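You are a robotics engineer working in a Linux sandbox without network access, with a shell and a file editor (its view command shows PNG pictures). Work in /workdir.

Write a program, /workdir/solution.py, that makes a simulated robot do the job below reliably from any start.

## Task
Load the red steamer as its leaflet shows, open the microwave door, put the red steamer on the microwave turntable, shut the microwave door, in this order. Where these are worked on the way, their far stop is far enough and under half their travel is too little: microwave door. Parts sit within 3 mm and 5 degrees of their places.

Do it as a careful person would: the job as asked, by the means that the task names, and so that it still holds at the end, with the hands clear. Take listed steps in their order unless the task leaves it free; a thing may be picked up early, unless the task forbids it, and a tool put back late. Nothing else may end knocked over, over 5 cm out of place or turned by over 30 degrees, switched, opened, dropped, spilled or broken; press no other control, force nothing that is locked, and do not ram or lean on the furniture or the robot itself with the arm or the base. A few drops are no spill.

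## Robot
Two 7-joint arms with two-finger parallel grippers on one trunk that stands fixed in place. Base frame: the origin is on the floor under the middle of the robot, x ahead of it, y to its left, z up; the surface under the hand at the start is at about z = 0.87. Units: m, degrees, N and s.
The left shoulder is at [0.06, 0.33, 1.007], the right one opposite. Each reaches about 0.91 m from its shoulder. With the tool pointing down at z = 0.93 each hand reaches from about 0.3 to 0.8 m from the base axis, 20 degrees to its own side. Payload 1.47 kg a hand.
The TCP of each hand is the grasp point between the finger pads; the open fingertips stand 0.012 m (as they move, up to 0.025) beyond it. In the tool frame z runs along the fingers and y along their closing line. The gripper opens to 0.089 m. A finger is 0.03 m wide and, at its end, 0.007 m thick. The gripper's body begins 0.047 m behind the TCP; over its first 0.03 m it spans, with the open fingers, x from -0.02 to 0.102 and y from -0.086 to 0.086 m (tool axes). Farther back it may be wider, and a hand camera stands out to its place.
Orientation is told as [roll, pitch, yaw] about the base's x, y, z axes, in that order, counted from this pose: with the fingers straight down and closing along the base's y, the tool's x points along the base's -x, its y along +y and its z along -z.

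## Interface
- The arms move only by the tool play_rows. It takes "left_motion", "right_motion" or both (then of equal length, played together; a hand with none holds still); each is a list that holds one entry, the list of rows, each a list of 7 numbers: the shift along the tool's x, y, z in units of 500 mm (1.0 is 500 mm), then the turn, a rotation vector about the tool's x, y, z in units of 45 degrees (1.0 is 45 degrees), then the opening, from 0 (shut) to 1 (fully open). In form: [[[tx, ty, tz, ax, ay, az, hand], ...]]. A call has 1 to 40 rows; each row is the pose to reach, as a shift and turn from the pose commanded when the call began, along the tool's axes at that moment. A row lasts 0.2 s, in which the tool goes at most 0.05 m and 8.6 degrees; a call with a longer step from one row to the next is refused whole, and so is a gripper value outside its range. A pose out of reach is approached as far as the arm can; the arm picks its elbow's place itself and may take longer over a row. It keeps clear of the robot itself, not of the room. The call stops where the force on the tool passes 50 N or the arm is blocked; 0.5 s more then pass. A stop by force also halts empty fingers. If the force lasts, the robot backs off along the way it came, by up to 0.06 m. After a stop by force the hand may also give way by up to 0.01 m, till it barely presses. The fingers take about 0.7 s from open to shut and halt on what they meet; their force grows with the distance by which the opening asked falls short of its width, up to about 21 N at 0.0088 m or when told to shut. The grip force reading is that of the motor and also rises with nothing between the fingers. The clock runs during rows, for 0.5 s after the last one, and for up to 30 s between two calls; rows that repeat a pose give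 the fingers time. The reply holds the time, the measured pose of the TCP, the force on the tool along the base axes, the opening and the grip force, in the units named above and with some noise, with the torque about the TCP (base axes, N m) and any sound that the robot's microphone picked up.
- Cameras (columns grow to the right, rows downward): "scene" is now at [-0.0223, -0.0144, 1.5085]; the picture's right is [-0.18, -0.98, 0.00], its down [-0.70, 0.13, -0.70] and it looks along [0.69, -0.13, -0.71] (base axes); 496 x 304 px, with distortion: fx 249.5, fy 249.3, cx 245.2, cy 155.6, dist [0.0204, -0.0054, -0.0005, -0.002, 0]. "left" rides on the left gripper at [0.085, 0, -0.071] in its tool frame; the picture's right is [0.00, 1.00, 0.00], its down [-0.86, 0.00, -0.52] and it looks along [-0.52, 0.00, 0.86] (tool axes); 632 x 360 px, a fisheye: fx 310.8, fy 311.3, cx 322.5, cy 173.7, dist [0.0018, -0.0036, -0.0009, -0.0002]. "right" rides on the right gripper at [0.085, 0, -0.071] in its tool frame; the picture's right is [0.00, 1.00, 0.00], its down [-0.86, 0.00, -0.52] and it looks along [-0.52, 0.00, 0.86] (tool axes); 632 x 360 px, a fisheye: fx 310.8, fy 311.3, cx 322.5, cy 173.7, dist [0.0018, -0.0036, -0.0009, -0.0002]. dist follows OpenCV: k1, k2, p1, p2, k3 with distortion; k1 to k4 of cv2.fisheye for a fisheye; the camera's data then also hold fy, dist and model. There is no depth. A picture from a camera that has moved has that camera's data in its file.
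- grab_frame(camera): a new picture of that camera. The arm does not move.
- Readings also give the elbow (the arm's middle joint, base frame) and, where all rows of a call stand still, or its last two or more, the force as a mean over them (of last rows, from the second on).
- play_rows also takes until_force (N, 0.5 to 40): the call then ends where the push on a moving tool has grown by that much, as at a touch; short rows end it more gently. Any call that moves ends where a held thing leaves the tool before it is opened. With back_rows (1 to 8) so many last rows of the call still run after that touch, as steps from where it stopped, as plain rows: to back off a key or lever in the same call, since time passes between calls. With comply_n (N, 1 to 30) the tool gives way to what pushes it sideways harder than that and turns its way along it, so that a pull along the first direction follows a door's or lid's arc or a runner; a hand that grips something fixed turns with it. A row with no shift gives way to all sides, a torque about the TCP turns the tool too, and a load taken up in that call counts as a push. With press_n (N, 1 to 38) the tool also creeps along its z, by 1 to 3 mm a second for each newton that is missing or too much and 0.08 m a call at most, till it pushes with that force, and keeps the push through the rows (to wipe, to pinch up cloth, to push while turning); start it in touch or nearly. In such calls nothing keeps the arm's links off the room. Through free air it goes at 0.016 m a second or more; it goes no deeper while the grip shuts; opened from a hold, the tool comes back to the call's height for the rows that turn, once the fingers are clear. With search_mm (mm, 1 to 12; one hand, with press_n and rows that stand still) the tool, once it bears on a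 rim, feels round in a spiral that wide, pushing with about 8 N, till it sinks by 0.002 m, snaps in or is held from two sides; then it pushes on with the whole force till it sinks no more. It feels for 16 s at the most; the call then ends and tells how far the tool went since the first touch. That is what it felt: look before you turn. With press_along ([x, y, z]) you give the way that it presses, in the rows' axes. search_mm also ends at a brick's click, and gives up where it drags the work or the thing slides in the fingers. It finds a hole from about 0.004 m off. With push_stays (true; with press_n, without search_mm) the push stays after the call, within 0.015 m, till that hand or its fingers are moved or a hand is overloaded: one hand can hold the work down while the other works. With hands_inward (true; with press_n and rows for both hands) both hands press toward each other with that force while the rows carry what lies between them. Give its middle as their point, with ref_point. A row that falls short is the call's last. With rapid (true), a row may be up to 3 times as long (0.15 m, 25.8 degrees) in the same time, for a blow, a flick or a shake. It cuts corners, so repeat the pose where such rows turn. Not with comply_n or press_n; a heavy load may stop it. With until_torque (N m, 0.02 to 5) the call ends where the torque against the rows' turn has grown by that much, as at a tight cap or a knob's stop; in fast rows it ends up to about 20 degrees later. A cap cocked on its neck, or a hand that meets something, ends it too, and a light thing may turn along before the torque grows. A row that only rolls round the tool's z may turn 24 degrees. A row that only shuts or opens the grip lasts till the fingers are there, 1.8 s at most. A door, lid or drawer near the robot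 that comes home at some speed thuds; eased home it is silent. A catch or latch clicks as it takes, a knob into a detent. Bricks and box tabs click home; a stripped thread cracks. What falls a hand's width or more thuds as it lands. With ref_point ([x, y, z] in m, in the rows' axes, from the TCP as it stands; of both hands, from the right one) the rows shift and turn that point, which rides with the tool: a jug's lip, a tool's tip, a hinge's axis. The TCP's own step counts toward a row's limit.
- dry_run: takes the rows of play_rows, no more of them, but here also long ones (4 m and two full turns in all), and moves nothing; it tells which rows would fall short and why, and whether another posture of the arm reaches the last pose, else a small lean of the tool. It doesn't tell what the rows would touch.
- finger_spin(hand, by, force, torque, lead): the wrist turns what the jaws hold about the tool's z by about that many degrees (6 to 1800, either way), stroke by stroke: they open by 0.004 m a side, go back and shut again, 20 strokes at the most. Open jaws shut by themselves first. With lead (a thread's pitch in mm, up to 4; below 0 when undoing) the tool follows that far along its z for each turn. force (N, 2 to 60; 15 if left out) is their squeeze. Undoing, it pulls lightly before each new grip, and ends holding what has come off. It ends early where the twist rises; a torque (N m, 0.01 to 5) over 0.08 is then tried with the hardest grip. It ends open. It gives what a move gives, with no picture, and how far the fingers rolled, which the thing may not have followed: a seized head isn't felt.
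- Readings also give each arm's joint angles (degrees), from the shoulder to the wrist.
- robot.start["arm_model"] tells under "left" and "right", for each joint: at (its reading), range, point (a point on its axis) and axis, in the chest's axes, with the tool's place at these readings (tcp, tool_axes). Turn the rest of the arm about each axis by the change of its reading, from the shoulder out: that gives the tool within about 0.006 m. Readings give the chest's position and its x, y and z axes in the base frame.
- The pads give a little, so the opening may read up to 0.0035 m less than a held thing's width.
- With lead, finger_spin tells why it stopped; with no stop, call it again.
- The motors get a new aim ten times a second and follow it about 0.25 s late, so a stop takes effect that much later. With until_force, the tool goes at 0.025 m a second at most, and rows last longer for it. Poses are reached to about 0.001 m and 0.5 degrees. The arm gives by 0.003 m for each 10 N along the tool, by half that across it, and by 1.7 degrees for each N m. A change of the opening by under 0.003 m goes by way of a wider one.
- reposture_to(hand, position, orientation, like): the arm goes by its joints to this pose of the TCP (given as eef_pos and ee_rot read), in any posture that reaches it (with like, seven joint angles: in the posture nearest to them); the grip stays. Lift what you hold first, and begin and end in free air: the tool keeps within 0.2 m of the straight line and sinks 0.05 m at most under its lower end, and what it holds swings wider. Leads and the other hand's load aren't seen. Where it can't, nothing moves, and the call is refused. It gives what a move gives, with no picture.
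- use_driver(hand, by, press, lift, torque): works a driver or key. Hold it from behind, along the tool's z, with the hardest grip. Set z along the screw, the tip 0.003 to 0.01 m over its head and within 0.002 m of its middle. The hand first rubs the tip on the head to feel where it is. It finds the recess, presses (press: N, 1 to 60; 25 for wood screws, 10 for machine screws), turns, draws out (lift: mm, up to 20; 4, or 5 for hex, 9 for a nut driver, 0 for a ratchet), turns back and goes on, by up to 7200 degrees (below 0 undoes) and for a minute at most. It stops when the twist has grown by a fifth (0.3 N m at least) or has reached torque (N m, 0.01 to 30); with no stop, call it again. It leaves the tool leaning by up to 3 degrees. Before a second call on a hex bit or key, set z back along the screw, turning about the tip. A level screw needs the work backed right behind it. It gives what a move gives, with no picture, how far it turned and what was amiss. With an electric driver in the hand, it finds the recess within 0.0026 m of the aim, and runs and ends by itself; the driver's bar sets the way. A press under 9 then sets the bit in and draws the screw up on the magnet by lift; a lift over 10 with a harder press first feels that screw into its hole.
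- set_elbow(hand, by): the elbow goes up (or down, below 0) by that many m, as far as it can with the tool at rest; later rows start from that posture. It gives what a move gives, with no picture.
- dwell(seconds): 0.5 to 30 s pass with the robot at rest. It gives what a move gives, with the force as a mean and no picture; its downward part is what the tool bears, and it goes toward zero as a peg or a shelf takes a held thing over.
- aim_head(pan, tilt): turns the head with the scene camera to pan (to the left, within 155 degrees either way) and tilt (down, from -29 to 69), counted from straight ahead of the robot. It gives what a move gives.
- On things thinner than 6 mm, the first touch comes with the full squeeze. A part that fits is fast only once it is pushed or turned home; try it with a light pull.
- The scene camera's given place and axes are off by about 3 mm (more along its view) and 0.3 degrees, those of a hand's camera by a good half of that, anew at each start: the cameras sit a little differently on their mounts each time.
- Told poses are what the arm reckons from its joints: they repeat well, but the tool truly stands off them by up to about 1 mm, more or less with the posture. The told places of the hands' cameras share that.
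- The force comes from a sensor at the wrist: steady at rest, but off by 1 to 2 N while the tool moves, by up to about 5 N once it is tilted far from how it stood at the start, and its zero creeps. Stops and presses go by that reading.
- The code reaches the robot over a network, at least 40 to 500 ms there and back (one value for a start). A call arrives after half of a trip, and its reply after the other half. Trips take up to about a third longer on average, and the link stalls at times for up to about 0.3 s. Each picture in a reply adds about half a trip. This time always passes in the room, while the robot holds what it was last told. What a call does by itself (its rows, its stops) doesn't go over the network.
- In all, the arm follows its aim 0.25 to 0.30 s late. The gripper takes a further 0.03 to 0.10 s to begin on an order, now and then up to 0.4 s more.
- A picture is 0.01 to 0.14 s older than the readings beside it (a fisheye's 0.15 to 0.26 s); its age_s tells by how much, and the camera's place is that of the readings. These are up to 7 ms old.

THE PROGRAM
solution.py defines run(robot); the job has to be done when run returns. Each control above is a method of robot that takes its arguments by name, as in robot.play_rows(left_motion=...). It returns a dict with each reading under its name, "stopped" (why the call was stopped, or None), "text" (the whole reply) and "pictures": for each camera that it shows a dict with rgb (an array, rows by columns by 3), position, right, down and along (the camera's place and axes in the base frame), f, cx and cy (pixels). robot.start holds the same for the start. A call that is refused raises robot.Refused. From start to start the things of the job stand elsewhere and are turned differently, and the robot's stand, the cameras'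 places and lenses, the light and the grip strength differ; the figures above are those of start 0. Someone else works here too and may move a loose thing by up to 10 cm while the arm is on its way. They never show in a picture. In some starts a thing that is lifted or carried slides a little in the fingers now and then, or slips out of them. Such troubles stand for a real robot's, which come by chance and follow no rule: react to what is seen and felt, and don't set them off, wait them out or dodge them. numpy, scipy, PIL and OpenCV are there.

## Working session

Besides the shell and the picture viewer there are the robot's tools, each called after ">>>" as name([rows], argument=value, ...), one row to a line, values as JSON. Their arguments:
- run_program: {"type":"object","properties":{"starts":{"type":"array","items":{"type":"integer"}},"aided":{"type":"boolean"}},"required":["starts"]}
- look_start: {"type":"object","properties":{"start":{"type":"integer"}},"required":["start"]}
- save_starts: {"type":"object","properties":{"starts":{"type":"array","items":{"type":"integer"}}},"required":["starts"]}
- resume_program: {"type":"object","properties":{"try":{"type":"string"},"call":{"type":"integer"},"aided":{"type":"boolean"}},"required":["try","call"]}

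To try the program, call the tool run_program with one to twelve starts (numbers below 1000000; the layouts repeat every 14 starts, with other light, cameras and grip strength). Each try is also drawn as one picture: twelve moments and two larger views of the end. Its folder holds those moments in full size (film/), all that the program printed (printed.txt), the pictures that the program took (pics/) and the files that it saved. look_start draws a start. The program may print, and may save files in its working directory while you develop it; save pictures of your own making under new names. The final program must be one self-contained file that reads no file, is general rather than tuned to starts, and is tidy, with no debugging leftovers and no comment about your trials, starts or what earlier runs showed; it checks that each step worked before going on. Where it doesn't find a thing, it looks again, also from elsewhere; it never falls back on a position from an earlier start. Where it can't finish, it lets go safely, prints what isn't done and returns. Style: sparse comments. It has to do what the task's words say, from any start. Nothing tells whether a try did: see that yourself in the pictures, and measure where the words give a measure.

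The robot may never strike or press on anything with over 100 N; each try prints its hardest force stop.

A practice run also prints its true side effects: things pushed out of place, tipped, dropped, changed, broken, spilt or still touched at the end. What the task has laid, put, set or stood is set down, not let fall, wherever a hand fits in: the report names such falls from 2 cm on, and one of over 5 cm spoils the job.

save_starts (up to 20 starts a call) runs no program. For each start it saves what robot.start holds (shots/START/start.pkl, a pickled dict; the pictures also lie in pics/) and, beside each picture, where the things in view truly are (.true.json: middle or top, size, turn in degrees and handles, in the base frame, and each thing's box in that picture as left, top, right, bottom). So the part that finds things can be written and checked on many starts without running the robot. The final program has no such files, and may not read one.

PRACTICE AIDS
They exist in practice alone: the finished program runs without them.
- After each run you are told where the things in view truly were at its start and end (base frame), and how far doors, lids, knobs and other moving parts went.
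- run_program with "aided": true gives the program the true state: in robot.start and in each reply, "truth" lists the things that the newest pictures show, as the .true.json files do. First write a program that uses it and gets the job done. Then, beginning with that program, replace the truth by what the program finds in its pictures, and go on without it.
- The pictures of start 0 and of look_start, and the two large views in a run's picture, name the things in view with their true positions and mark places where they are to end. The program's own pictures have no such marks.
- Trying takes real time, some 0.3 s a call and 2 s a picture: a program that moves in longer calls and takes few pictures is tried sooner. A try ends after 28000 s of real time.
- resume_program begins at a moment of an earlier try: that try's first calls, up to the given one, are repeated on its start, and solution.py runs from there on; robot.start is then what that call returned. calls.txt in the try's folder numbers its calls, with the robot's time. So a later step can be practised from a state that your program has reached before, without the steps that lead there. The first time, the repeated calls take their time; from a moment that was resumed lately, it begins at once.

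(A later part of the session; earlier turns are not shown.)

```bash
cd /workdir; cat src/a_arm.py
```

```text
"""Loads the steamer, opens the microwave, sets the steamer on the turntable and shuts the door."""
import contextlib
import itertools
import warnings
from collections import namedtuple

import cv2
import numpy as np
from scipy import ndimage
from scipy.spatial.transform import Rotation

warnings.filterwarnings("ignore", message="Gimbal lock")

UP = np.array([0.0, 0.0, 1.0])
DOWN = np.diag([-1.0, 1.0, -1.0])
SPAN = 0.0888
EYE = np.array([0.085, 0.0, -0.071])
EMPTY = np.zeros((0, 4))


class Trouble(Exception):
    pass


# ---------------------------------------------------------------- geometry

def unit(az):
    az = np.radians(az)
    return np.stack([np.cos(az), np.sin(az), 0 * az], -1)


def heading(v):
    return np.degrees(np.arctan2(v[1], v[0]))


def wrap(angle, period=360):
    return (angle + period / 2) % period - period / 2


def norm(v):
    return np.linalg.norm(v, axis=-1)


def at(p, z):
    return np.array([p[0], p[1], z])


def turn(vector):
    return Rotation.from_rotvec(vector, degrees=True).as_matrix()


def turn_of(R):
    return Rotation.from_matrix(R).as_rotvec(degrees=True)


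def down(yaw, lean=0.0, toward=0.0):
    """Fingers down with the camera on the side `yaw`, the tips leaning toward a heading."""
    return turn(lean * unit(toward - 90)) @ turn((yaw + 180) * UP) @ DOWN


def level(az, dip=0.0, roll=0.0):
    """Fingers along the heading `az`; with no roll the camera is on top."""
    return down(az, 90 - dip, az) @ turn(roll * UP)


def compose(a, b):
    return a[0] + a[1] @ b[0], a[1] @ b[1]


def inverse(a):
    return -a[0] @ a[1], a[1].T


def raised(pose, by):
    return pose[0] + by * UP, pose[1]


def backed(pose, by):
    return pose[0] - by * pose[1][:, 2], pose[1]


def between(a, b, step, swing):
    (p0, R0), (p1, R1) = a, b
    w = turn_of(R1 @ R0.T)
    n = int(max(norm(p1 - p0) / step, norm(w) / swing)) + 1
    return [(p0 + (p1 - p0) * k / n, turn(w * k / n) @ R0) for k in range(1, n + 1)]


def tip_length(opening):
    return np.interp(opening, [0, 0.02, 0.036, 0.045, 0.06, 0.075, SPAN],
                     [0.0245, 0.025, 0.0246, 0.0237, 0.0211, 0.0171, 0.0122])


def block(centre, half, z0, z1, yaw=0.0, rounding=0.0):
    return np.array([centre[0], centre[1], (z0 + z1) / 2, half[0], half[1], (z1 - z0) / 2, yaw, rounding])


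def post(centre, radius, z0, z1):
    return block(centre, (radius, radius), z0, z1, rounding=radius)


def clearance(balls, blocks):
    """Least gap between balls (..., n, 4) and upright blocks."""
    gap = np.ones(balls.shape[:-2])
    for b in blocks:
        d = np.abs((balls[..., :3] - b[:3]) @ turn(b[6] * UP)) - b[3:6]
        flat = d[..., :2] + b[7]
        d = np.stack([norm(np.maximum(flat, 0)) + np.minimum(flat.max(-1), 0) - b[7], d[..., 2]], -1)
        gap = np.minimum(gap, (norm(np.maximum(d, 0)) + np.minimum(d.max(-1), 0) - balls[..., 3]).min(-1))
    return gap


def moved(balls, p, R):
    centres = np.asarray(p)[..., None, :] + balls[:, :3] @ np.swapaxes(R, -1, -2)
    return np.concatenate([centres, np.broadcast_to(balls[:, 3:], centres.shape[:-1] + (1,))], -1)


def hand_balls(p, R, opening):
    y, z = opening / 2, tip_length(opening)
    half = [(x, y + 0.003, z - h, 0.005) for x in (-0.011, 0, 0.011) for h in (0.005, 0.018, 0.032)]
    half += [(0, y + 0.007, z - 0.018, 0.008), (0, y + 0.007, z - 0.033, 0.009), (0, y + 0.008, z - 0.05, 0.016),
             (0, 0.036 + 0.8 * y, -0.056, 0.02), (0, 0.03 + 0.4 * y, -0.08, 0.025), (0, 0.025, -0.075, 0.028),
             (0, 0.015, -0.11, 0.04), (-0.03, 0.008, -0.1, 0.025)]
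    middle = [(0.091, 0, -0.081, 0.029), (0.055, 0, -0.115, 0.025), (0, 0, -0.15, 0.045)]
    return moved(np.array(half + [(a, -b, c, r) for a, b, c, r in half] + middle), p, R)


def hand_gaps(poses, opening, blocks):
    return clearance(hand_balls(*map(np.array, zip(*poses)), opening), blocks)


# ---------------------------------------------------------------- arms

class Chain:
    """Kinematics of one arm, for many postures at once."""

    def __init__(self, start, side):
        model = start["arm_model"][side]
        axes, origin = np.array(start["chest axes"]), np.array(start["chest position"])
        self.zero = np.array(model["at"])
        self.low, self.high = np.array(model["range"]).T
        self.low[5] = max(self.low[5], -58)  # reposture_to bends the wrist no farther
        self.points = np.array(model["point"]) @ axes + origin
        self.axes = np.array(model["axis"]) @ axes
        self.axes /= norm(self.axes)[:, None]
        self.tcp = np.array(model["tcp"]) @ axes + origin
        self.tool = turn(turn_of((np.array(model["tool_axes"]) @ axes).T))
        self.shoulder = self.points[0]

    def fk(self, q):
        q = np.atleast_2d(q)
        turns = turn((self.axes * (q - self.zero)[..., None]).reshape(-1, 3)).reshape(-1, 7, 3, 3)
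        R, t = np.tile(np.eye(3), (len(q), 1, 1)), np.zeros((len(q), 3))
        points, axes = [], []
        for j in range(7):
            points.append(R @ self.points[j] + t)
            axes.append(R @ self.axes[j])
            R = R @ turns[:, j]
            t = points[j] - R @ self.points[j]
        return R @ self.tcp + t, R @ self.tool, points, axes

    def ik(self, p, R, q, steps, swivel=1.0):
        for _ in range(steps):
            p0, R0, points, axes = self.fk(q)
            error = np.c_[p - p0, 0.25 * np.radians(turn_of(R @ R0.transpose(0, 2, 1)))]
            size = norm(error)
            if size.max() < 2e-4:
                break
            J = np.stack([np.c_[np.cross(a, p0 - c), 0.25 * a] for a, c in zip(axes, points)], 1)
            J[:, 2] *= swivel
            error *= np.minimum(1, 0.08 / (size + 1e-9))[:, None]
            step = J @ np.linalg.solve(J.transpose(0, 2, 1) @ J + 1e-4 * np.eye(6), error[..., None])
            q = np.clip(q + np.degrees(step[..., 0]), self.low + 3, self.high - 3)
        return q, size < 1e-3

    def postures(self, p, R):
        wrist = p - 0.247 * R[:, 2] - self.shoulder
        if norm(wrist) > 0.73:
            return []
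        bearing = heading(wrist) * np.sign(self.axes[0, 2])
        upright = R[2, 2] < -0.75
        swivels = (0, -40, 40) if upright else (0, -15, 15, -30, 30, -50, 50, -80, 80)
        wrists = [(0, 90)] if upright else itertools.product((-120, 0, 120), (-60, 80))
        seeds = [(bearing - s, 10, s, 90, *w, roll) for w in wrists for s in swivels for roll in (-120, 0, 120)]
        q, ok = self.ik(p, R, np.array(seeds, float), 45, swivel=0.0)
        return q[ok][np.unique(np.round(q[ok] / 5), axis=0, return_index=True)[1]]

    def follow(self, q, poses):
        """The postures that straight moves through the poses lead to, and whether they get there."""
        trail, ok = [q], np.ones(len(q), bool)
        for a, b in zip(poses, poses[1:]):
            for p, R in between(a, b, 0.04, 10):
                q, reached = self.ik(p, R, q, 6)
                trail.append(q)
                ok &= reached
        return np.array(trail), ok

    def balls(self, q, opening):
        """Balls that cover the links, and those that cover the hand."""
        p, R, c, a = self.fk(q)
        forearm = a[4] * np.sum((c[4] - c[3]) * a[4], -1, keepdims=True)
        links = [(c[1] + k * (c[2] - c[1]), 0.065) for k in (0.5, 0.75)]
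        links += [(c[3] + k * a[3], 0.055) for k in (-0.045, 0.045)]
        links += [(c[4] - k * forearm, r) for k, r in ((0.8, 0.07), (0.6, 0.055), (0.45, 0.05), (0.3, 0.05), (0.15, 0.055))]
        links += [(c[4] + k * a[5], 0.045) for k in (-0.03, 0.03)]
        links += [(p - k * R[:, :, 2], 0.045) for k in (0.19, 0.23, 0.27)]
        return np.stack([np.c_[centre, np.full(len(p), r)] for centre, r in links], 1), hand_balls(p, R, opening)


class Arm:
    def __init__(self, robot, side, room):
        self.robot, self.side, self.room = robot, side, room
        self.chain = Chain(robot.start, side)
        self.other = None
        self.load = EMPTY
        self.sounds = ""
        self.opening = robot.start[side + "_width"]
        self.read(robot.start)

    def read(self, reply):
        side = self.side
        self.p = np.array(reply[side + "_eef_pos"], float)
        self.R = Rotation.from_euler("xyz", reply[side + "_ee_rot"], degrees=True).as_matrix() @ DOWN
        self.q = np.array(reply[side + "_joint angles"], float)
        self.width = reply[side + "_width"]
        self.force = np.array(reply.get(side + "_mean force", reply[side + "_force"]), float)
        self.stopped = reply.get("stopped") or ""
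        # A light hold on something soft can be reported as lost while it lasts.
        self.blocked = self.stopped and not (self.opening > 0 and "left the tool" in self.stopped)
        self.sounds += reply.get("text", "").partition("heard")[2]

    @property
    def pose(self):
        return self.p, self.R

    def covers(self, camera):
        """Groups of balls round the parts of this arm that a camera may see."""
        links, hand = (balls[0] + (0, 0, 0, 0.002) for balls in self.chain.balls(self.q, self.width))
        if camera != self.side:
            return [links[k:k + 2] for k in range(len(links) - 1)] + [hand]
        hand = hand_balls(self.p, self.R, self.width) + (0, 0, 0, 0.002)
        return [hand[k + i:k + j] for k in (0, 17) for i, j in ((0, 11), (10, 12), (11, 13))] + [moved(self.load, *self.pose)]

    def play(self, poses, **options):
        """Goes through closely spaced poses; tells whether it got to the last."""
        for _ in range(len(poses) // 40 + 5):
            part = poses[:40]
            rows = [np.r_[(p - self.p) @ self.R / 0.5, turn_of(self.R.T @ R) / 45, np.clip(self.opening / SPAN, 0, 1)] for p, R in part]
            self.read(self.robot.play_rows(**{self.side + "_motion": [np.array(rows).tolist()]}, **options))
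            if self.blocked:
                break
            poses = poses[np.argmin([norm(p - self.p) for p, _ in part]) if self.stopped else 40:]
            if not poses:
                return True
        return False

    def move(self, p=None, R=None, step=0.035, swing=7.0):
        goal = (self.p if p is None else p, self.R if R is None else R)
        return self.play(between(self.pose, goal, step, swing) + [goal])

    def settle(self, p, R, **pace):
        if not self.move(p, R, **pace):
            return False
        return (norm(p - self.p) < 0.0004 and norm(turn_of(R @ self.R.T)) < 0.3) or self.move(p, R)

    def touch(self, p, force, step=0.001):
        """Creeps toward p; tells whether it met something. A jolt can stop it too, so a stop has to repeat."""
        R, last = self.R, None
        for _ in range(6):
            if self.play(between(self.pose, (p, R), step, 1), until_force=force if last is None else 1.25 * force):
                return False
            if norm(p - self.p) < 0.0025 or "force" not in self.stopped or (last is not None and norm(self.p - last) < 0.0015):
                break
            last = self.p
        return True

    def grip(self, opening):
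        """Sets the opening and waits till the fingers are at rest."""
        self.opening = opening
        for _ in range(4):
            before = self.width
            self.play([self.pose] * 2)
            if abs(self.width - max(before, opening)) < 0.001:
                break

    def gaps(self, q, hand=True):
        """How far each posture keeps from the room and from the robot itself."""
        links, palm = self.chain.balls(q, self.width)
        balls = np.concatenate([links, palm, moved(self.load, *self.chain.fk(q)[:2])], 1) if hand else links
        other = np.concatenate(self.other.chain.balls(self.other.q, self.other.width), 1)[0]
        body = [post(b, b[3], b[2] - b[3], b[2] + b[3]) for b in other[other[:, 3] > 0.015] + (0, 0, 0, 0.03)]
        body += [block((-0.1, 0), (0.23, 0.45), 0, 0.75), post((-0.06, 0), 0.1, 0, 1.6)]
        own = norm(palm[:, :, None, :3] - links[:, None, :7, :3]) - palm[:, :, None, 3] - links[:, None, :7, 3]
        bases = [post(arm.chain.shoulder, 0.11, 0, 1.08) for arm in (self, self.other)]
        return np.minimum.reduce([clearance(balls, self.room() + body), own.min((1, 2)) + 0.03,
                                  clearance(np.concatenate([links[:, 8:], palm], 1), bases) + 0.02])

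    def plan(self, poses):
        """Postures for the first pose from which straight moves lead through the others, the best first."""
        q = self.chain.postures(*poses[0])
        if len(q) == 0:
            return []
        trail, ok = self.chain.follow(q, poses)
        if not ok.any():
            return []
        trail = trail[:, ok]
        gap = self.gaps(trail.reshape(-1, 7), hand=False).reshape(trail.shape[:2]).min(0)
        slack = np.minimum(trail - self.chain.low, self.chain.high - trail).min((0, 2))
        slack = np.minimum(slack, 75 - np.abs(trail[..., 3] - 98).max(0))
        merit = np.minimum(gap, 0.05) + 0.003 * np.minimum(slack, 15)
        merit -= 1e-4 * np.abs(trail[..., 2]).max(0) + 1e-5 * norm(trail[0] - self.q)
        return [(merit[k], trail[0, k]) for k in np.argsort(-merit) if gap[k] > 0.008 and slack[k] > 4]

    def detours(self, goal):
        yield []
        line = np.linspace(self.q, goal, 5)
        p, R = self.chain.fk(line)[:2]
        ends = p[[0, 0, 2, 4, 4], 2]
        for heights, lean in itertools.product([ends, *(max(ends[::4]) + rise for rise in (0.01, 0.05, 0.1, 0.2))], (0, 25)):
            p[:, 2] = heights
            above, ok = self.chain.ik(p, turn(lean * unit(heading((p - self.chain.shoulder).T) - 90)) @ R, line, 15)
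            yield from (above[k] for k in ([2], [0], [4], [1], [3], [1, 3], [0, 4]) if ok[k].all())
        rng = np.random.default_rng(0)
        vias = line[2] + rng.normal(size=(600, 7)) * rng.uniform(10, 60, (600, 1))
        vias = np.clip(vias, self.chain.low + 10, self.chain.high - 10)
        vias = vias[(self.gaps(vias) > 0.05) & (vias[:, 3] > 35)]
        if len(self.load):
            vias = vias[self.chain.fk(vias)[1][:, 2, 2] < -0.7]
        yield from vias[np.argsort(norm(vias - self.q) + norm(vias - goal))][:60, None]

    def routes(self, goal):
        """Lists of postures that lead to the goal; first those that keep well clear of everything but near their ends."""
        ends, tight = np.array([self.q, goal]), []
        end_gaps = self.gaps(ends)
        for vias in self.detours(goal) if end_gaps[1] > 0.002 else ():
            stops = [*vias, goal]
            path = np.concatenate([np.linspace(a, b, int(np.abs(b - a).max() / 3) + 3) for a, b in zip([self.q] + stops, stops)])
            gaps, wanted = self.gaps(path), (end_gaps - 0.003 + 0.0007 * np.abs(path[:, None] - ends).max(-1)).min(1)
            shortfall, danger = ((np.minimum(wanted, margin) - gaps).max() for margin in (0.03, 0.008))
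            if shortfall <= 0:
                yield stops
            elif danger <= 0:
                tight.append((shortfall, stops))
        yield from (stops for _, stops in sorted(tight, key=lambda route: route[0]))

    def hops(self, a, b):
        """Splits a swing so that the tool keeps near a straight line in each part."""
        p = self.chain.fk(np.linspace(a, b, 13))[0]
        if norm(p - np.linspace(p[0], p[-1], 13)).max() > 0.14 or p[:, 2].min() < min(p[0, 2], p[-1, 2]) - 0.03:
            return self.hops(a, (a + b) / 2) + self.hops((a + b) / 2, b)
        return [b]

    def swing_to(self, q):
        """Goes by the joints; tells whether the arm took the posture that was asked."""
        p, R = self.chain.fk(q)[:2]
        angles = Rotation.from_matrix(R[0] @ DOWN).as_euler("xyz", degrees=True)
        self.read(self.robot.reposture_to(hand=self.side, position=p[0].tolist(), orientation=angles.tolist(), like=q.tolist()))
        asked, taken = self.chain.balls(np.array([q, self.q]), self.width)[0]
        return not self.stopped and norm(asked - taken).max() < 0.03

    def travel(self, *poses):
        """Goes through free air to the first pose, in a posture that suits the others."""
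        for skip_goals, skip_routes in ((0, 0), (0, 0), (0, 4), (1, 0), (1, 8), (2, 0), (0, 12), (0, 16)):
            routes = (stops for _, goal in self.plan(poses)[skip_goals:][:4] for stops in self.routes(goal))
            stops = next(itertools.islice(routes, skip_routes, None), None)
            with contextlib.suppress(self.robot.Refused):
                if stops and all(map(self.swing_to, [q for a, b in zip([self.q] + stops, stops) for q in self.hops(a, b)])):
                    return True
                if stops and self.blocked:
                    return False
        raise Trouble(f"the {self.side} arm finds no way to {np.round(poses[0][0], 2)}")
```

```bash
cd /workdir; sed -n 420,770p src/c_task.py
```

```text
            return False
        return self.insert(release) if support and kind is PLUG else self.lower(release)

    def put_back(self):
        if self.holding(self.held.kind):
            self.put(self.grasp)
        self.let_go()

    def let_go(self):
        arm = self.right
        arm.grip(self.held.kind.width + 0.006)
        arm.move(*backed(arm.pose, 0.06), step=0.008)
        self.held, arm.load = None, EMPTY

    def transfer(self, thing, view, places, support=None):
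        """Moves a thing to one of the places; tells whether it was set down there."""
        choice = self.choose(thing, places)
        direct = choice is not None
        for spare in self.spare_places(thing):
            choice = choice or self.choose(thing, spare)
        if not choice:
            raise Trouble(f"the hand can't get at the {thing.kind.name}")
        grasp, release = choice
        if not self.pick(thing, view, grasp):
            return False
        if not self.put(release, support if direct else None):
            self.put_back()
            return False
        thing.pose = compose(release, compose(inverse(self.grasp), thing.pose))
        self.let_go()
        return direct

    def spare_places(self, thing):
        """Poses on the free counter before the microwave from which a thing is easy to take: upright ones, then lying ones."""
        blocks = self.room([thing])[2:]
        spots = [self.point(-0.11, y, COUNTER) for y in (-0.08, -0.04, 0, 0.04)]
        p = max(spots, key=lambda p: min(clearance(np.array([[*p, 0]]), blocks), 0.1))
        tilt = 80 if thing.kind is DUMPLING else 90  # from there a dumpling rolls upright
        lying = [turn(a * UP) @ turn(tilt * unit(90)) for a in range(0, 360, 30) if thing.kind.solids]
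        lying = [(p + thing.radius * UP - R[:, 2] * thing.kind.height / 2, R) for R in lying if abs(R[0, 2]) < 0.1]
        return [(p, np.eye(3))], lying

    # ------------------------------------------------------------ loading

    def clear_site(self, gap):
        """Moves aside small things that stand too close to the stack's site."""
        for _ in range(6):
            close = [t for t in self.loose if t.kind.solids and np.abs((t.middle - self.site[0]) @ self.site[1]).max() < HALF + t.radius + gap]
            if not close:
                return
            thing, view = self.examine(close[0], 0)
            if thing:
                self.transfer(thing, view, [])

    def on_site(self, base, tolerance):
        return norm((base.pose[0] - self.site[0])[:2]) < tolerance and norm(base.pose[1][:2, 0] - self.site[1][:2, 0]) * HALF < tolerance

    def place_base(self):
        self.clear_site(0.01)
        for _ in range(7):
            base, view = self.find(BASE)
            if self.on_site(base, 0.004):
                base.pose = at(base.pose[0], COUNTER), turn(base.yaw * UP)
                self.loose.remove(base)
                self.stack.append(base)
                return
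            self.transfer(base, view, [self.site])
        raise Trouble("the base doesn't stay at the counter's edge")

    def sits(self, thing, place):
        """Looks whether a square part lies level and low on the stack; gives that and the last picture."""
        for around in (0, -60, 60):
            view = self.look(thing.pose[0] + thing.kind.height * UP, 0.2, around)
            for seen in locate([thing.kind], view, thing.pose[0], 0.2, thing.pose[0][2], [thing]):
                p, R = thing.pose = seen.pose
                if abs(p[2] - place[0][2]) + HALF * norm(R[:2, 2]) < 0.003:
                    thing.pose = at(p, place[0][2]), turn(thing.yaw * UP)
                    return True, view
        return False, view

    def add_layer(self, kind):
        for _ in range(7):
            if self.top.kind is BASE and not self.on_site(self.top, 0.008):
                self.loose.append(self.stack.pop())
                self.place_base()
            self.clear_site(0.055)
            thing, view = self.find(kind)
            home, place = thing.pose, nest(self.top)
            if self.transfer(thing, view, [place], self.top):
                for next_place in (place, home):
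                    seated, view = self.sits(thing, place)
                    if seated:
                        self.loose.remove(thing)
                        self.stack.append(thing)
                        return
                    self.transfer(thing, view, [next_place])
            self.recheck()
        raise Trouble(f"the {kind.name} doesn't sit on the stack")

    def fill(self, kind):
        basket = self.top
        for _ in range(14):
            view = self.recheck()
            free = seats(basket)
            inside = locate([kind], view, basket.pose[0], 0.085, free[0][0][2])
            inside = [t for t in inside if np.abs((t.middle - basket.middle) @ basket.pose[1]).max() < 0.055]
            inside = [t for t in inside if kind is CORN or not perforated(view, t.middle)]
            self.stack[self.stack.index(basket) + 1:] = inside
            astray = []
            for thing in inside:
                others = [seat for seat in free if norm(seat[0] - thing.pose[0]) > 0.0022 or not thing.upright]
                astray += [thing] * (len(others) == len(free))
                free = others
            if not free:
                return
            thing, view = (astray[0], view) if astray else self.find(kind)
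            if astray:
                free = [min(free, key=lambda seat: norm(seat[0] - thing.middle))]
            if self.transfer(thing, view, free, basket):
                self.loose = [t for t in self.loose if t is not thing]
            elif thing not in self.loose and self.is_loose(thing):
                self.loose.insert(0, thing)
        raise Trouble(f"the {kind.name} doesn't sit in the {basket.kind.name}")

    def add_plug(self):
        arm, lid = self.right, self.top
        for _ in range(8):
            for seen in locate([PLUG], self.recheck(), lid.pose[0], 0.04, lid.pose[0][2] + BORE):
                if seen.upright and norm((seen.middle - lid.middle)[:2]) < 0.003:
                    self.stack.append(seen)
                    if "snap" not in arm.sounds:
                        self.press_home(seen)
                    return
            thing, view = self.find(PLUG)
            arm.sounds = ""
            if self.transfer(thing, view, [raised(lid.pose, BORE)], lid):
                self.loose.remove(thing)
        raise Trouble("the plug doesn't go into the lid")

    def press_home(self, plug):
        arm = self.right
        seated = plug.pose[0] + (PLUG.height + tip_length(0)) * UP, down(0)
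        arm.grip(0)
        arm.travel(raised(seated, 0.03), seated)
        met = arm.touch(seated[0] - 0.01 * UP, 18)
        proud = arm.p[2] - seated[0][2]
        arm.move(*raised(seated, 0.05))
        if not met or (proud > 0.003 and "snap" not in arm.sounds):
            raise Trouble("the plug doesn't go home")

    # ------------------------------------------------------------ the microwave

    def see_door(self, *cameras):
        """Measures the angle of a door that is less than half open; gives 90 where it isn't seen there."""
        views, angles = [self.view(camera) for camera in ("scene", *cameras)], np.arange(0, 45, 1.0)
        shares = [fit(face_model(DOOR), self.door_frame(a), views, 0, 0, (0.008,), tolerance=0.004)[1] for a in angles]
        return angles[np.argmax(shares)] if max(shares) > 0.5 else 90

    def hook(self, dip, depth, angle=0.0, aside=0.0):
        """The open hand with one finger reaching slantwise into the door's grip pocket."""
        R = level(-36, dip)
        return compose(self.door_frame(angle), backed((POCKET + (0, aside, 0) - R @ HOOK, R), -depth))

    def unlatch(self):
        """Pulls the door ajar with whichever arm reaches its pocket best."""
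        paths = {dip: [self.hook(dip, *stop) for stop in ((-0.08, 0), (0.021, 0), (0.021, 18), (-0.05, 18))] for dip in (0, 10, 20)}
        ways = [(merit - dip / 500, arm, dip) for arm in (self.left, self.right) for dip in paths for merit, _ in arm.plan(paths[dip])]
        if not ways:
            raise Trouble("neither arm reaches the door")
        _, arm, dip = max(ways, key=lambda way: way[0])
        for aside in (0, 0.002, -0.002, 0.004, -0.004):
            arm.grip(SPAN)
            arm.travel(*paths[dip])
            arm.settle(*self.hook(dip, -0.02, 0, aside))
            goal = self.hook(dip, 0.021, 0, aside)
            arm.touch(goal[0], 5, 0.002)
            depth = 0.021 + (arm.p - goal[0]) @ goal[1][:, 2]
            if depth > 0.014:
                arm.play([self.hook(dip, depth, angle, aside - 0.002) for angle in np.linspace(0.5, 18, 36)])
            arm.move(*backed(arm.pose, 0.07), step=0.004)
            self.door = self.see_door(arm.side)
            if 12 < self.door < 45:
                return
            if 2 < self.door < 45:
                self.shut_door()
            self.door = 0.0
        raise Trouble("the door doesn't come open")

    def push_door(self, end, force=6):
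        """Swings the door with a fingertip laid against its top edge, the last part gently."""
        arm, way = self.left, np.sign(end - self.door)
        start, lead = (self.door, 0.06) if way > 0 else (min(self.door + 3, 100), -0.04)

        def finger(angle, gap=0.0, z=DOOR_TOP - 0.023):
            lean, radius = (np.interp(angle, (20, 85), ends) for ends in ((45, 0), (0.28, 0.32)))
            tip = HINGE + radius * unit(-90 - angle) + (lead + way * gap) * unit(-angle) + z * UP
            return compose(self.oven, backed((tip, down(-0.8 * angle, lean, -0.8 * angle)), tip_length(0)))

        arm.grip(0)
        arm.travel(finger(start, 0.015, 1.23), *map(finger, np.linspace(start, end, 3)))
        if arm.touch(finger(start, 0.015)[0], 5, 0.005):
            arm.move(*finger(start, 0.015, 1.23))
            raise Trouble("the finger doesn't get past the door's top edge")
        arm.move(*finger(start), step=0.004)
        if arm.play([finger(angle) for angle in np.linspace(start, end - 10 * way, 30)]):
            arm.play([finger(angle) for angle in np.linspace(end - 10 * way, end, 40)], until_force=force)
        tip = (arm.p + tip_length(0) * arm.R[:, 2] - self.point(*HINGE)) @ self.oven[1]
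        self.door = np.clip(wrap(-90 - heading(tip)) + np.degrees(np.arcsin(lead / norm(tip[:2]))), 0, 100)
        arm.move(*finger(self.door, 0.02), step=0.01)
        arm.move(*finger(self.door, 0.02, 1.23))

    def open_door(self):
        self.park(self.right)
        self.robot.aim_head(pan=float(heading(self.point(0, 0.2, 0))), tilt=40)
        if self.door < 12:
            self.unlatch()
        self.park(self.right)
        if self.door < 45:
            self.push_door(55)
        self.push_door(103)
        self.park(self.left)
        if min(self.door, self.see_door()) < 85:
            raise Trouble("the door isn't wide open")

    def shut_door(self):
        self.park(self.right)
        if self.door > 60:
            self.push_door(50)
        for force in (16, 22, 28):
            self.left.sounds = ""
            self.push_door(-6, force)
            self.park(self.left)
            self.door = self.see_door()
            if self.door <= (2 if "click" in self.left.sounds else 0):
                return
            if self.door > 45:
                break
        raise Trouble("the door isn't seen shut")

    def in_oven(self, r, z, dip):
        """The tool lying on its side, pointing at the turntable's middle from r away and z above."""
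        return compose(self.oven, (TURNTABLE - r * unit(ENTRY) + z * UP, level(ENTRY, dip, 90)))

    def has_handle(self):
        return abs(self.right.width - 0.021) < 0.004

    def leave_handle(self):
        """Sets the steamer down where it is and draws the fingers off its handle."""
        arm = self.right
        if self.has_handle():
            arm.touch(arm.p - 0.026 * UP, 4)
            arm.grip(0.024)
        arm.grip(0.032)
        arm.move(*backed(arm.pose, 0.055), step=0.005)

    def lift_steamer(self, onward):
        """Takes the handle between the fingers from above and below and lifts the steamer a little; gives that pose."""
        arm = self.right
        for _ in range(4):
            self.recheck()
            grasp = compose(self.stack[0].pose, (HANDLE, level(0, 0, 90)))
            ready, lifted = backed(grasp, 0.07), raised(grasp, 0.02)
            arm.grip(0.05)
            arm.travel(raised(ready, 0.12), ready, grasp, raised(grasp, 0.106), *onward)
            if arm.settle(*ready) and not arm.touch(grasp[0], 5, 0.004):
                empty = arm.force[2]
                arm.grip(0)
                if self.has_handle() and arm.move(*lifted, step=0.002) and self.has_handle() and empty - arm.force[2] > 5.5:
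                    return lifted
            self.leave_handle()
            arm.move(*raised(ready, 0.12))
        raise Trouble("the steamer can't be lifted by its handle")

    def carry_in(self):
        """Carries the steamer in as far as the hand goes."""
        arm = self.right
        onward = [self.in_oven(r, 0.045, dip) for r, dip in ((0.36, -1), (0.24, -1), (0.1545, 4))]
        lifted = self.lift_steamer(onward)
        path = [lifted, raised(lifted, 0.086), *onward]
        for k, step in enumerate((0.01, 0.015, 0.01, 0.006)):
            if not (arm.move(*path[k + 1], step=step, swing=3) and self.has_handle()):
                for pose in path[k::-1]:
                    arm.move(*pose, step=0.01, swing=3)
                self.leave_handle()
                raise Trouble("the steamer doesn't get into the microwave")
        self.leave_handle()
        self.stack = []

    def centre_steamer(self):
        """Pushes the steamer by the end of its handle off the turntable's rim to its middle."""
        arm = self.right
        stroke = [backed(self.in_oven(r, z, 8), tip_length(0)) for r, z, _ in STROKE]
        arm.grip(0)
        if norm(arm.p - stroke[0][0]) > 0.05:
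            arm.travel(stroke[-1], *stroke[:5])
        for _ in range(2):
            for pose, (_, _, step) in zip(stroke, STROKE):
                arm.move(*pose, step=step)
            middle = compose(self.oven, (TURNTABLE, turn(ENTRY * UP)))
            pose, share = fit(face_model(GREEN_BAND), middle, [self.view("right")], (0.01, 0.01, 0.003), (1, 1, 5), (0.02, 0.01, 0.005), tolerance=0.003)
            if share > 0.6 and norm(pose[0] - middle[0]) < 0.025:
                return
        raise Trouble("the steamer isn't seen in the middle of the turntable")

    def stand_back(self):
        """Sets down what is held and takes the hands away, as far as that can be done."""
        for action in [self.put_back] * bool(self.held) + [lambda: self.park(self.right), lambda: self.park(self.left)]:
            with contextlib.suppress(Trouble, self.robot.Refused):
                action()

    def prepare(self):
        self.find_microwave()
        self.park(self.left)
        self.survey()
        self.calibrate()
        self.measure_microwave()
        self.measure_edge()

    def attempt(self, step):
        """Does a step, a second time from a fresh posture if need be; gives what stopped it."""
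        for _ in range(2):
            try:
                step()
                return None
            except (Trouble, self.robot.Refused) as error:
                trouble = error
                self.stand_back()
        return trouble

    def steps(self):
        return [("find the things", self.prepare), ("set the base ready", self.place_base),
                ("put the green basket on", lambda: self.add_layer(GREEN)), ("put the corn in", lambda: self.fill(CORN)),
                ("put the white basket on", lambda: self.add_layer(WHITE)), ("put the dumplings in", lambda: self.fill(DUMPLING)),
                ("put the lid on", lambda: self.add_layer(LID)), ("push the vent plug in", self.add_plug),
                ("open the door", self.open_door), ("put the steamer in", self.carry_in),
                ("centre it on the turntable", self.centre_steamer), ("shut the door", self.shut_door)]


def run(robot):
    job = Job(robot)
    steps = job.steps()
    for k, (_, step) in enumerate(steps):
        trouble = job.attempt(step)
        if trouble:
            print(f"Stopped: {trouble}. Not done: {', '.join(name for name, _ in steps[k:])}.")
            return
    print("Done.")
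```

```bash
cd /workdir; cat src/b_vision.py; cat dev/ed.py dev/rp.py dev/build.sh dev/wrap.py
```

```text
# ---------------------------------------------------------------- the things
# A pose is (middle of the foot, axes). The base's handle lies along its -x.

COUNTER = 0.87
HALF = 0.07
WALL = 0.0683
NEST = 0.006
SEAT = 0.0467
FLOOR = 0.01

Kind = namedtuple("Kind", "name height width squeeze tips solids")
BASE = Kind("red base", 0.03, 0.003, 0, 0.009, ())
GREEN = Kind("green basket", 0.05, 0.003, 0, 0.021, ())
WHITE = Kind("white basket", 0.05, 0.003, 0, 0.021, ())
LID = Kind("lid", 0.008, 0.038, 0, 0.0125, ())
CORN = Kind("corn", 0.032, 0.04, 0.034, 0.008, (((0.0204, 0), (0.0204, 0.032)),))
DUMPLING = Kind("dumpling", 0.03, 0.035, 0.032, 0.0042, (
    ((0.0155, 0), (0.0177, 0.005), (0.018, 0.011), (0.0175, 0.016), (0.0145, 0.023), (0.008, 0.029)),))
PLUG = Kind("vent plug", 0.026, 0.0255, 0, 0.0135, (
    ((0.013, 0.012), (0.013, 0.0235), (0.0105, 0.026)), ((0.006, 0), (0.008, 0.004), (0.008, 0.013))))

# Weights of red, green and blue that make a thing stand out.
TINT = {BASE: (1, -0.5, -0.5), LID: (1, -0.5, -0.5), GREEN: (-0.5, 1, -0.5), WHITE: (0.3, 0.3, 0.3),
        CORN: (1, -0.2, -0.8), DUMPLING: None, PLUG: None}


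def colour_mask(kind, rgb):
    r, g, b = np.moveaxis(rgb, -1, 0)
    if kind in (BASE, LID):
        return (r - g > 0.2 * r + 8) & (g - b < 0.3 * (r - g))
    if kind is GREEN:
        return g - np.maximum(r, b) > 0.1 * g + 4
    if kind is CORN:
        return (g - b > 0.42 * g + 10) & (g > 0.55 * r) & (g < 1.05 * r)
    return (np.ptp(rgb, axis=-1) < (0.62 if kind is DUMPLING else 0.36) * rgb.max(-1)) & (r > 40) & (r > 0.8 * b)


def rim_outline(kind):
    """Points on the outer top edge of a square part, with their outward normals."""
    out = np.repeat(unit(np.arange(4) * 90.0), 25, 0)
    return out * HALF + np.cross(UP, out) * np.tile(np.linspace(-0.06, 0.06, 25), 4)[:, None] + kind.height * UP, out


def silhouette(kind, eye):
    """Points on the outline of a round thing as seen from `eye`, with their outward normals."""
    ray = kind.height / 2 * UP - eye
    frame = Rotation.align_vectors([ray], [UP])[0].as_matrix()
    hulls = []
    for solid in kind.solids:
        cloud = np.concatenate([r * unit(np.arange(0, 360, 7.5)) + z * UP for r, z in solid])
        seen = (cloud - eye) @ frame
        flat = np.float32(1000 * seen[:, :2] / seen[:, 2:])
        ring = cv2.convexHull(flat, returnPoints=False)[:, 0]
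        hulls.append(np.c_[flat, cloud][np.r_[ring, ring[0]]])
    points, normals = [], []
    for hull in hulls:
        run = np.r_[0, np.cumsum(norm(np.diff(hull[:, :2], axis=0)))]
        steps = np.linspace(0, run[-1], int(run[-1] * norm(ray) / 2), endpoint=False)
        even = np.stack([np.interp(steps, run, column) for column in hull.T], 1)
        along = np.roll(even[:, :2], -1, 0) - np.roll(even[:, :2], 1, 0)
        bare = [all(h is hull or cv2.pointPolygonTest(np.float32(h[:, :2]), tuple(e[:2]), False) < 0 for h in hulls) for e in even]
        points.append(even[bare, 2:])
        normals.append((np.c_[along[:, 1], -along[:, 0]] / norm(along)[:, None] @ frame[:, :2].T)[bare])
    return np.concatenate(points), np.concatenate(normals)


def straight_edges(points, normals, along, tint):
    def model(eye):
        across = np.cross(along, points - eye)
        across *= (np.sign(np.sum(across * normals, 1)) / norm(across))[:, None]
        return points, across, tint
    return model


def edge_model(kind):
    if kind.solids:
        return lambda eye: (*silhouette(kind, eye), TINT[kind])
    points, out = rim_outline(kind)
    if kind is not LID:
        points, out = np.r_[points, (points - 2 * (HALF - WALL) * out)[::2]], np.r_[out, -out[::2]]
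    return straight_edges(points, out, np.cross(UP, out), TINT[kind])


# The microwave's frame: on the floor under its face, at the door's free edge, x into the cavity.
HINGE = np.array([0.013, 0.3954, 0.0])
POCKET = np.array([0.0078, 0.0317, 1.03])
TURNTABLE = np.array([0.1743, 0.204, 0.948])
DOOR_TOP = 1.178


def panel(x, y0, y1, z0, z1, tint, sides="rlbt"):
    """Rows of point, outward normal, direction and tint along the chosen sides of an upright rectangle."""
    ys, zs = np.arange(y0 + 0.008, y1 - 0.007, 0.004), np.arange(z0 + 0.008, z1 - 0.007, 0.004)
    rows = {"r": [(x, y0, z, 0, -1, 0, 0, 0, 1) for z in zs], "l": [(x, y1, z, 0, 1, 0, 0, 0, 1) for z in zs],
            "b": [(x, y, z0, 0, 0, -1, 0, 1, 0) for y in ys], "t": [(x, y, z1, 0, 0, 1, 0, 1, 0) for y in ys]}
    return [(*row, *tint) for side in sides for row in rows[side]]


KEYPAD = np.array(panel(0, -0.09, -0.008, 0.9155, 1.16, (-1, 0, 1)) + panel(0, -0.084, -0.016, 1.1187, 1.1503, (-0.3, 0, -0.3)))
DOOR = np.array(panel(0.008, 0.025, 0.0465, 0.985, 1.099, (-0.3, -0.3, -0.3), "l")
                + panel(0.01, 0.076, 0.3475, 0.9592, 1.1155, (-0.7, 0, 0.2)) + panel(0, 0, 0.4, 0.904, 1.17, (0.7, 0, -0.2), "b"))
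FACE = np.concatenate([KEYPAD, DOOR])
GREEN_BAND = np.array(panel(-HALF, -HALF, HALF, BASE.height, BASE.height + GREEN.height - NEST, TINT[GREEN]))


# ---------------------------------------------------------------- vision

MOUNT_PLAY = np.array([0.002, 0.002, 0.004, 0.2, 0.2, 0.2])


class View:
    """A picture with its lens. `offset` corrects the camera's mount; `hidden` holds groups of balls to blank out."""

    def __init__(self, picture, offset, hidden):
        self.lens, self.offset = picture, offset
        axes = np.array([picture["right"], picture["down"], picture["along"]]).T
        self.mount = np.array(picture["position"]), turn(turn_of(axes))
        self.rgb = np.float32(picture["rgb"])
        mask = np.zeros(self.rgb.shape[:2], np.uint8)
        rows, columns = np.indices(mask.shape)
        if picture.get("model") == "fisheye":
            mask[np.hypot(columns - picture["cx"], rows - picture["cy"]) > 1.02 * picture["f"]] = 1
        star = np.array([d / norm(d) for d in itertools.product((-1.0, 0.0, 1.0), repeat=3) if any(d)])
        for balls in hidden:
            cloud = (balls[:, None, :3] + balls[:, None, 3:] * star).reshape(-1, 3)
            ray = cloud - self.mount[0]
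            cloud = cloud[ray @ axes[:, 2] > 0.3 * norm(ray)]
            if len(cloud) > 2:
                cv2.fillConvexPoly(mask, cv2.convexHull(np.int32(self.project(cloud))), 1)
        self.rgb[mask > 0] = np.nan

    def pose(self, offset=None):
        offset = self.offset if offset is None else offset
        return compose(self.mount, (offset[:3], turn(offset[3:])))

    def project(self, points, offset=None):
        (p, R), lens = self.pose(offset), self.lens
        x, y, z = np.moveaxis((points - p) @ R, -1, 0)
        k = lens.get("dist", [0] * 4)
        if lens.get("model") == "fisheye":
            r = np.hypot(x, y) + 1e-12
            angle = np.arctan2(r, z)
            gain = angle * np.polyval([*k[::-1], 1], np.minimum(angle, 1.3) ** 2) / r
        else:
            z = np.maximum(z, 1e-3)
            gain = np.polyval([k[1], k[0], 1], np.minimum((x * x + y * y) / (z * z), 2)) / z
        return np.stack([lens["f"] * gain * x + lens["cx"], lens.get("fy", lens["f"]) * gain * y + lens["cy"]], -1)

    def sample(self, points):
        pixels = np.float32(self.project(points)).reshape(len(points), -1, 2)
        return cv2.remap(self.rgb, pixels, None, cv2.INTER_LINEAR, borderValue=(np.nan,) * 3).reshape(points.shape)

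    def edges(self, points, normals, reach, tint):
        """Where the edge next to each point is seen, and how strong it is."""
        steps = np.linspace(-1.5, 1.5, 61) * reach
        rays = points - self.mount[0]
        along = np.cross(normals, rays) / self.lens["f"]
        line = points[:, None] + steps[:, None] * normals[:, None]
        rgb = np.mean([self.sample(line + k * along[:, None]) for k in (-1.5, 0, 1.5)], 0)
        pixel = np.median(norm(rays)) / self.lens["f"] / (steps[1] - steps[0])
        slope = ndimage.gaussian_filter1d(rgb, max(0.8 * pixel, 1), axis=1, order=1, mode="nearest", truncate=2.5) * max(pixel, 1)
        if tint is None:
            strength = np.hypot(slope.mean(-1), 3 * (slope[..., 0] - slope[..., 2]))
        else:
            strength = -np.sum(slope * np.reshape(tint, (-1, 1, 3)), -1)
        seen = np.isfinite(strength[:, 22:39]).all(1)
        strength = np.nan_to_num(strength)
        peaks = strength * (strength >= ndimage.maximum_filter1d(strength, 3))
        k = 8 + np.argmax((peaks * np.exp(-(steps / reach) ** 2))[:, 8:-8], 1)
        a, b, c = (strength[np.arange(len(k)), k + j] for j in (-1, 0, 1))
        shift = steps[k] + np.clip((c - a) / (2 * (2 * b - a - c) + 1e-6), -0.5, 0.5) * (steps[1] - steps[0])
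        return points + shift[:, None] * normals, np.where(seen, b, np.nan)


def fit(model, pose, views, shift, swing, reaches=(0.006, 0.003, 0.002), calibrate=False, tolerance=0.001, swell=0.0):
    """Draws a model onto the edges in the views. Gives the pose and the share of edge points that agree."""
    spread = np.r_[np.broadcast_to(shift, 3), np.broadcast_to(swing, 3), swell, MOUNT_PLAY * calibrate]
    offset, x = views[0].offset, np.zeros(13)

    def posed(x):
        return pose[0] + (x * spread)[:3], turn((x * spread)[3:6]) @ pose[1]

    def misfit(x):
        p, R = posed(x)
        return np.concatenate([np.sum((view.project(p + local @ R.T, view.offset + (x * spread)[7:]) - pixel) * gauge, 1)
                               for view, local, pixel, gauge, _ in found]) + x[6] * swell

    for reach in reaches:
        (p, R), found = posed(x), []
        for view in views:
            local, normals, tint = model((view.mount[0] - p) @ R)
            nudge = compose(view.pose(), inverse(view.pose(view.offset + (x * spread)[7:])))
            points, normals = nudge[0] + (p + local @ R.T) @ nudge[1].T, normals @ R.T
            points, strength = view.edges(points, normals, reach, tint)
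            seen = np.isfinite(strength)
            pixel = view.project(points[seen])
            gauge = (view.project((points + 1e-4 * normals)[seen]) - pixel) / 1e-4
            found.append((view, local[seen], pixel, gauge / norm(gauge)[:, None] ** 2, strength[seen]))
        strength = np.concatenate([f[4] for f in found])
        if len(strength) < 15:
            return pose, 0.0
        for _ in range(5):
            error = misfit(x)
            weight = np.clip(strength / 6, 0, 1) / (1 + (error / (0.2 * reach)) ** 2) / (0.25 * reach) ** 2
            J = np.stack([(misfit(x + 1e-3 * e) - error) * 1e3 if s else 0 * error for e, s in zip(np.eye(13), spread)], 1)
            x -= np.linalg.solve(J.T @ (J * weight[:, None]) + np.eye(13), J.T @ (weight * error) + x)
    share = np.mean((np.abs(misfit(x)) < tolerance) & (strength > 1.5))
    if calibrate and share > 0.6:
        offset += (x * spread)[7:]
    return posed(x), share


class Plan:
    """What the views show on one plane: colours and the directions of edges."""

    def __init__(self, views, centre, half, z, cell=0.001, axes=np.eye(3)):
        x, y = (np.arange(c - h, c + h, cell) for c, h in zip(centre, np.broadcast_to(half, 2)))
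        self.grid, self.cell = np.stack(np.broadcast_arrays(x[:, None], y, z), -1) @ axes.T, cell
        self.rgb, self.field, total = 0, 0, 0
        for view in views:
            rgb = view.sample(self.grid)
            smooth = cv2.GaussianBlur(np.log(rgb + 25), (5, 5), 0.8)
            gx, gy = np.gradient(3 * smooth - 2 * smooth.mean(-1, keepdims=True), axis=(0, 1))
            power = np.nan_to_num((gx * gx + gy * gy).mean(-1))
            field = np.stack([(gx * gx - gy * gy).mean(-1), 2 * (gx * gy).mean(-1)], -1)
            field /= np.sqrt(power * cv2.dilate(power, np.ones((5, 5))))[..., None] + 4e-4
            rays = view.mount[0] - self.grid
            weight = np.float32((rays @ axes[:, 2] / norm(rays)) ** 8 * (power > 0))[..., None]
            self.rgb += np.nan_to_num(rgb) * weight
            self.field += np.nan_to_num(field) * weight
            total += weight
        self.rgb /= total + 1e-6
        self.field /= total + 0.02

    def correlate(self, image, points, weights):
        size = int(np.abs(points[:, :2]).max() / self.cell) + 2
        kernel = np.zeros((2 * size + 1,) * 2, np.float32)
        np.add.at(kernel, tuple(np.int32(np.round(points[:, :2] / self.cell)).T + size), weights / len(points))
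        return cv2.filter2D(np.float32(image), -1, cv2.GaussianBlur(kernel, (3, 3), 0.6), borderType=cv2.BORDER_CONSTANT)

    def match(self, points, normals):
        angle = 2 * np.arctan2(normals[:, 1], normals[:, 0])
        return self.correlate(self.field[..., 0], points, np.cos(angle)) + self.correlate(self.field[..., 1], points, np.sin(angle))

    def search(self, outlines, mask, least, apart, inset=0.003):
        """The best places for any of the outlines where the mask holds inside them: (score, place, which)."""
        scores = np.array([self.match(p, n) * np.minimum(1, 1.3 * self.correlate(mask, p - inset * n, 1.0)) for p, n in outlines])
        best, hits = scores.max(0), []
        while best.max() > least and len(hits) < 12:
            i, j = np.unravel_index(best.argmax(), best.shape)
            hits.append((best[i, j], self.grid[i, j], scores[:, i, j].argmax()))
            best[norm(self.grid - self.grid[i, j]) < apart] = 0
        return hits


def spot_squares(kind, views, centre, half, z):
    points, normals = rim_outline(kind)
    turns = turn(np.arange(0, 90, 2.5)[:, None] * UP)
    plan = Plan(views, centre, half, z + kind.height, 0.002)
    hits = plan.search([(points @ R.T, normals @ R.T) for R in turns], colour_mask(kind, plan.rgb), 0.15, 0.008 if len(views) == 1 else 0.1, 0.012)
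    return [(score, (at(p, z), turns[k])) for score, p, k in hits]


def spot_rounds(kind, views, centre, half, z):
    turns = [np.eye(3)]
    if kind is not DUMPLING:
        turns += [turn(90 * unit(az)) for az in np.arange(0, 180 if kind is CORN else 360, 20.0)]
    middle, hits = kind.height / 2 * UP, []
    for group, rise in ((turns[:1], 0.014 if kind is DUMPLING else kind.height - 0.003), (turns[1:], kind.width / 2)):
        if group:
            outlines = [silhouette(kind, R[2]) for R in group]
            outlines = [((p - middle) @ R.T, n @ R.T) for (p, n), R in zip(outlines, group)]
            plan = Plan(views, centre, half, z + rise)
            for score, p, k in plan.search(outlines, colour_mask(kind, plan.rgb), 0.22, 0.022):
                hits.append((score, (at(p, z) if len(group) == 1 else p - group[k] @ middle, group[k])))
    return sorted(hits, key=lambda hit: -hit[0])


def spot_microwave(views):
    best = 0, None
    for yaw, x in itertools.product((0, -5, 5, -10, 10), np.arange(0.48, 0.8, 0.008)):
        R = turn(yaw * UP)
        plan = Plan(views, (0.1, 1.03), (0.6, 0.16), x, 0.004, R[:, [1, 2, 0]])
        score = plan.match(FACE[:, 1:3] - (0, 1.03), FACE[:, 4:6])[:, 40]
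        if score.max() > best[0]:
            best = score.max(), (at(plan.grid[score.argmax(), 40], 0), R)
    return best


def face_model(rows):
    return straight_edges(*np.split(rows, 4, 1))
class F:
    def __init__(s,f): s.f='/workdir/'+f; s.s=open(s.f).read()
    def rep(s,a,b):
        assert a in s.s,a
        s.s=s.s.replace(a,b); return s
    def cut(s,a,b,new):
        i=s.s.index(a); j=s.s.index(b,i) if b else len(s.s); s.s=s.s[:i]+new+s.s[j:]; return s
    def __enter__(s): return s
    def __exit__(s,t,*a):
        if t is None: open(s.f,'w').write(s.s)
A,B,C='src/a_arm.py','src/b_vision.py','src/c_task.py'
"""Run(name): logged calls + pictures with truth. R.replay(version) re-runs the program on the log."""
import sys,json,glob,time,traceback,pickle,os
sys.path.insert(0,'/workdir/dev'); from ld import tile,label
for f in ([os.environ['VER']] if 'VER' in os.environ else ['/workdir/src/a_arm.py','/workdir/src/b_vision.py','/workdir/src/c_task.py']): exec(compile(open(f).read(),f,'exec'))
np.set_printoptions(suppress=True,linewidth=190,precision=4); A_=np.array
NAMES={'red steamer':BASE,'green steamer basket':GREEN,'white steamer basket':WHITE,'red steamer lid':LID,'corn piece':CORN,'dumpling':DUMPLING,'white vent plug':PLUG}
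def mm(v): return (np.array(v)*1000).round(1)
def true(T,kind=None):
    out=[]
    for t in T:
        k=NAMES.get(t['name'])
        if k and kind in (None,k):
            ya=t['yaw']+90; c=A_(t['centre'])+(0.022*unit(ya) if k is BASE else 0)
            x=Thing(k,(at(c,t['foot_top_z'][0]),turn(ya*UP))); x.tilt=t['tilt']; out.append(x)
    return out
class Run:
    class Refused(Exception): pass
    def __init__(s,name):
        s.name=name; d=f'/workdir/runs/{name}'; s.start,s.log=pickle.load(open(d+'/log.pkl','rb')); s.i=0
        fs=sorted((f for f in glob.glob(d+'/pics/*.png') if '/000_' not in f),key=lambda f:int(f.split('/')[-1].split('_')[0]))
        s.pics=[i for i,l in enumerate(s.log) if isinstance(l[3],dict) and l[3].get('pictures')]; it=iter(fs); s.file={}
        for i in s.pics:
            for c in s.log[i][3]['pictures']: f=next(it); s.file[i,f[:-4].split('_')[-1]]=f
        s.pics=[i for i in s.pics if s.log[i][0]=='grab_frame']; s.job=Job(s)
        n=int(name.split('start')[1])%14; s.o=A_([t for t in json.load(open(f'/workdir/shots/{n}/pics/000_left.true.json'))['things'] if t['name']=='microwave door'][0]['pivot'])-[.634,.351,1.04]
    def where(s,i): return '/'.join(s.log[i][1])
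    def find(s,*keys): return [i for i in s.pics if all(k in s.where(i) for k in keys)]
    def picture(s,i):
        c=s.log[i][2]['camera']; return dict(s.log[i][3]['pictures'][c],rgb=cv2.imread(s.file[i,c])[...,::-1].copy())
    def state(s,i):
        r=next((l[3] for l in s.log[i::-1] if isinstance(l[3],dict) and 'right_eef_pos' in l[3]),s.start); s.job.left.read(r); s.job.right.read(r); return s.job
    def view(s,i): return s.state(i).view(s.log[i][2]['camera'],s.picture(i))
    def true(s,i,kind=None): return true(s.log[i][3].get('truth',[]),kind)
    def calibrate(s):
        I=[i for i in s.find('calibrate') if 'find' not in s.where(i)][-5:]; V=[s.view(i) for i in I]; t=surest(spot([BASE],V[2:3],V[2].mount[0],.2,.87,.2))[0]
        s.base=fit(edge_model(BASE),t.pose,V,(.005,.005,0),(0,0,3),(.008,.004,.002,.002),calibrate=True); s.V=V; return s
    def __getattr__(s,name):
        def call(**kw):
            n,w,k,r=s.log[s.i]; assert n==name,(s.i,n,name); s.i+=1
            if isinstance(r,str): raise s.Refused(r)
            if n=='grab_frame': s.last=s.i-1; return dict(r,pictures={k['camera']:s.picture(s.i-1)})
            return r
        return call
def draw(v,model,pose,size=70,sc=2):
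    X,n,_=model((v.mount[0]-pose[0])@pose[1]); uv=v.project(pose[0]+X@pose[1].T); c=uv.mean(0)
    M=np.array([[sc,0,size*sc-c[0]*sc],[0,sc,size*sc-c[1]*sc]]); im=cv2.warpAffine(np.nan_to_num(v.rgb,nan=60),M,(int(2*size*sc),)*2,flags=cv2.INTER_CUBIC)
    for u in (uv-c+size)*sc: cv2.circle(im,(int(round(u[0])),int(round(u[1]))),0,(0,255,255),-1)
    return im
def runs(*pre): return [Run(os.path.basename(d)) for p in pre for d in sorted(glob.glob(f'/workdir/runs/{p}' + ('' if 'start' in p else '_*')),key=lambda d:int(d.split('start')[1]))]
def err(r,i,t):
    T=r.true(i,t.kind)
    if not T: return None
    x=min(T,key=lambda x:norm(x.middle-t.middle)); return mm(t.middle-x.middle)
def trace(r,a,b,kind=None):
    for i in range(a,min(b,len(r.log))):
        n,w,k,x=r.log[i]
        if n=='grab_frame': print(i,'PIC','/'.join(w[-3:]),[(t.pose[0].round(3).tolist(),t.tilt) for t in r.true(i,kind)] if kind else ''); continue
        h=k.get('hand','left' if 'left_motion' in k else 'right')
        print(i,'/'.join(w[-3:-1]),x[h+'_eef_pos'],x[h+'_width'],x[h+'_force'],(x['stopped'] or '').split(':')[-1][:28],*[l for l in x['text'].split('\n') if 'heard' in l])
cd /workdir; cat src/a_arm.py src/b_vision.py src/c_task.py "$@" > solution.py; mkdir -p dev/ver; cp solution.py dev/ver/$(date +%d_%H%M%S).py; python3 -m py_compile solution.py; wc -l solution.py


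import pickle, time, sys, traceback
class Logged:
    def __init__(s, robot):
        s._r=robot; s.start=robot.start; s.Refused=robot.Refused; s.log=[]
    def __getattr__(s, name):
        def call(**kw):
            where=[f.name for f in traceback.extract_stack()[:-1] if f.filename==call.__code__.co_filename and f.name[0]!="<" and f.name!="run"]
            try: r=getattr(s._r,name)(**kw)
            except s.Refused as e: s.log.append((name,where,kw,str(e))); raise
            s.log.append((name,where,kw,{k:({c:{a:b for a,b in p.items() if a!="rgb"} for c,p in v.items()} if k=="pictures" else v) for k,v in r.items()}))
            return r
        return call
_run=run
def run(robot):
    L=Logged(robot); t=time.process_time()
    try: _run(L)
    except Exception: print(traceback.format_exc()[-500:])
    finally: pickle.dump((dict(robot.start),L.log),open("log.pkl","wb"))
```

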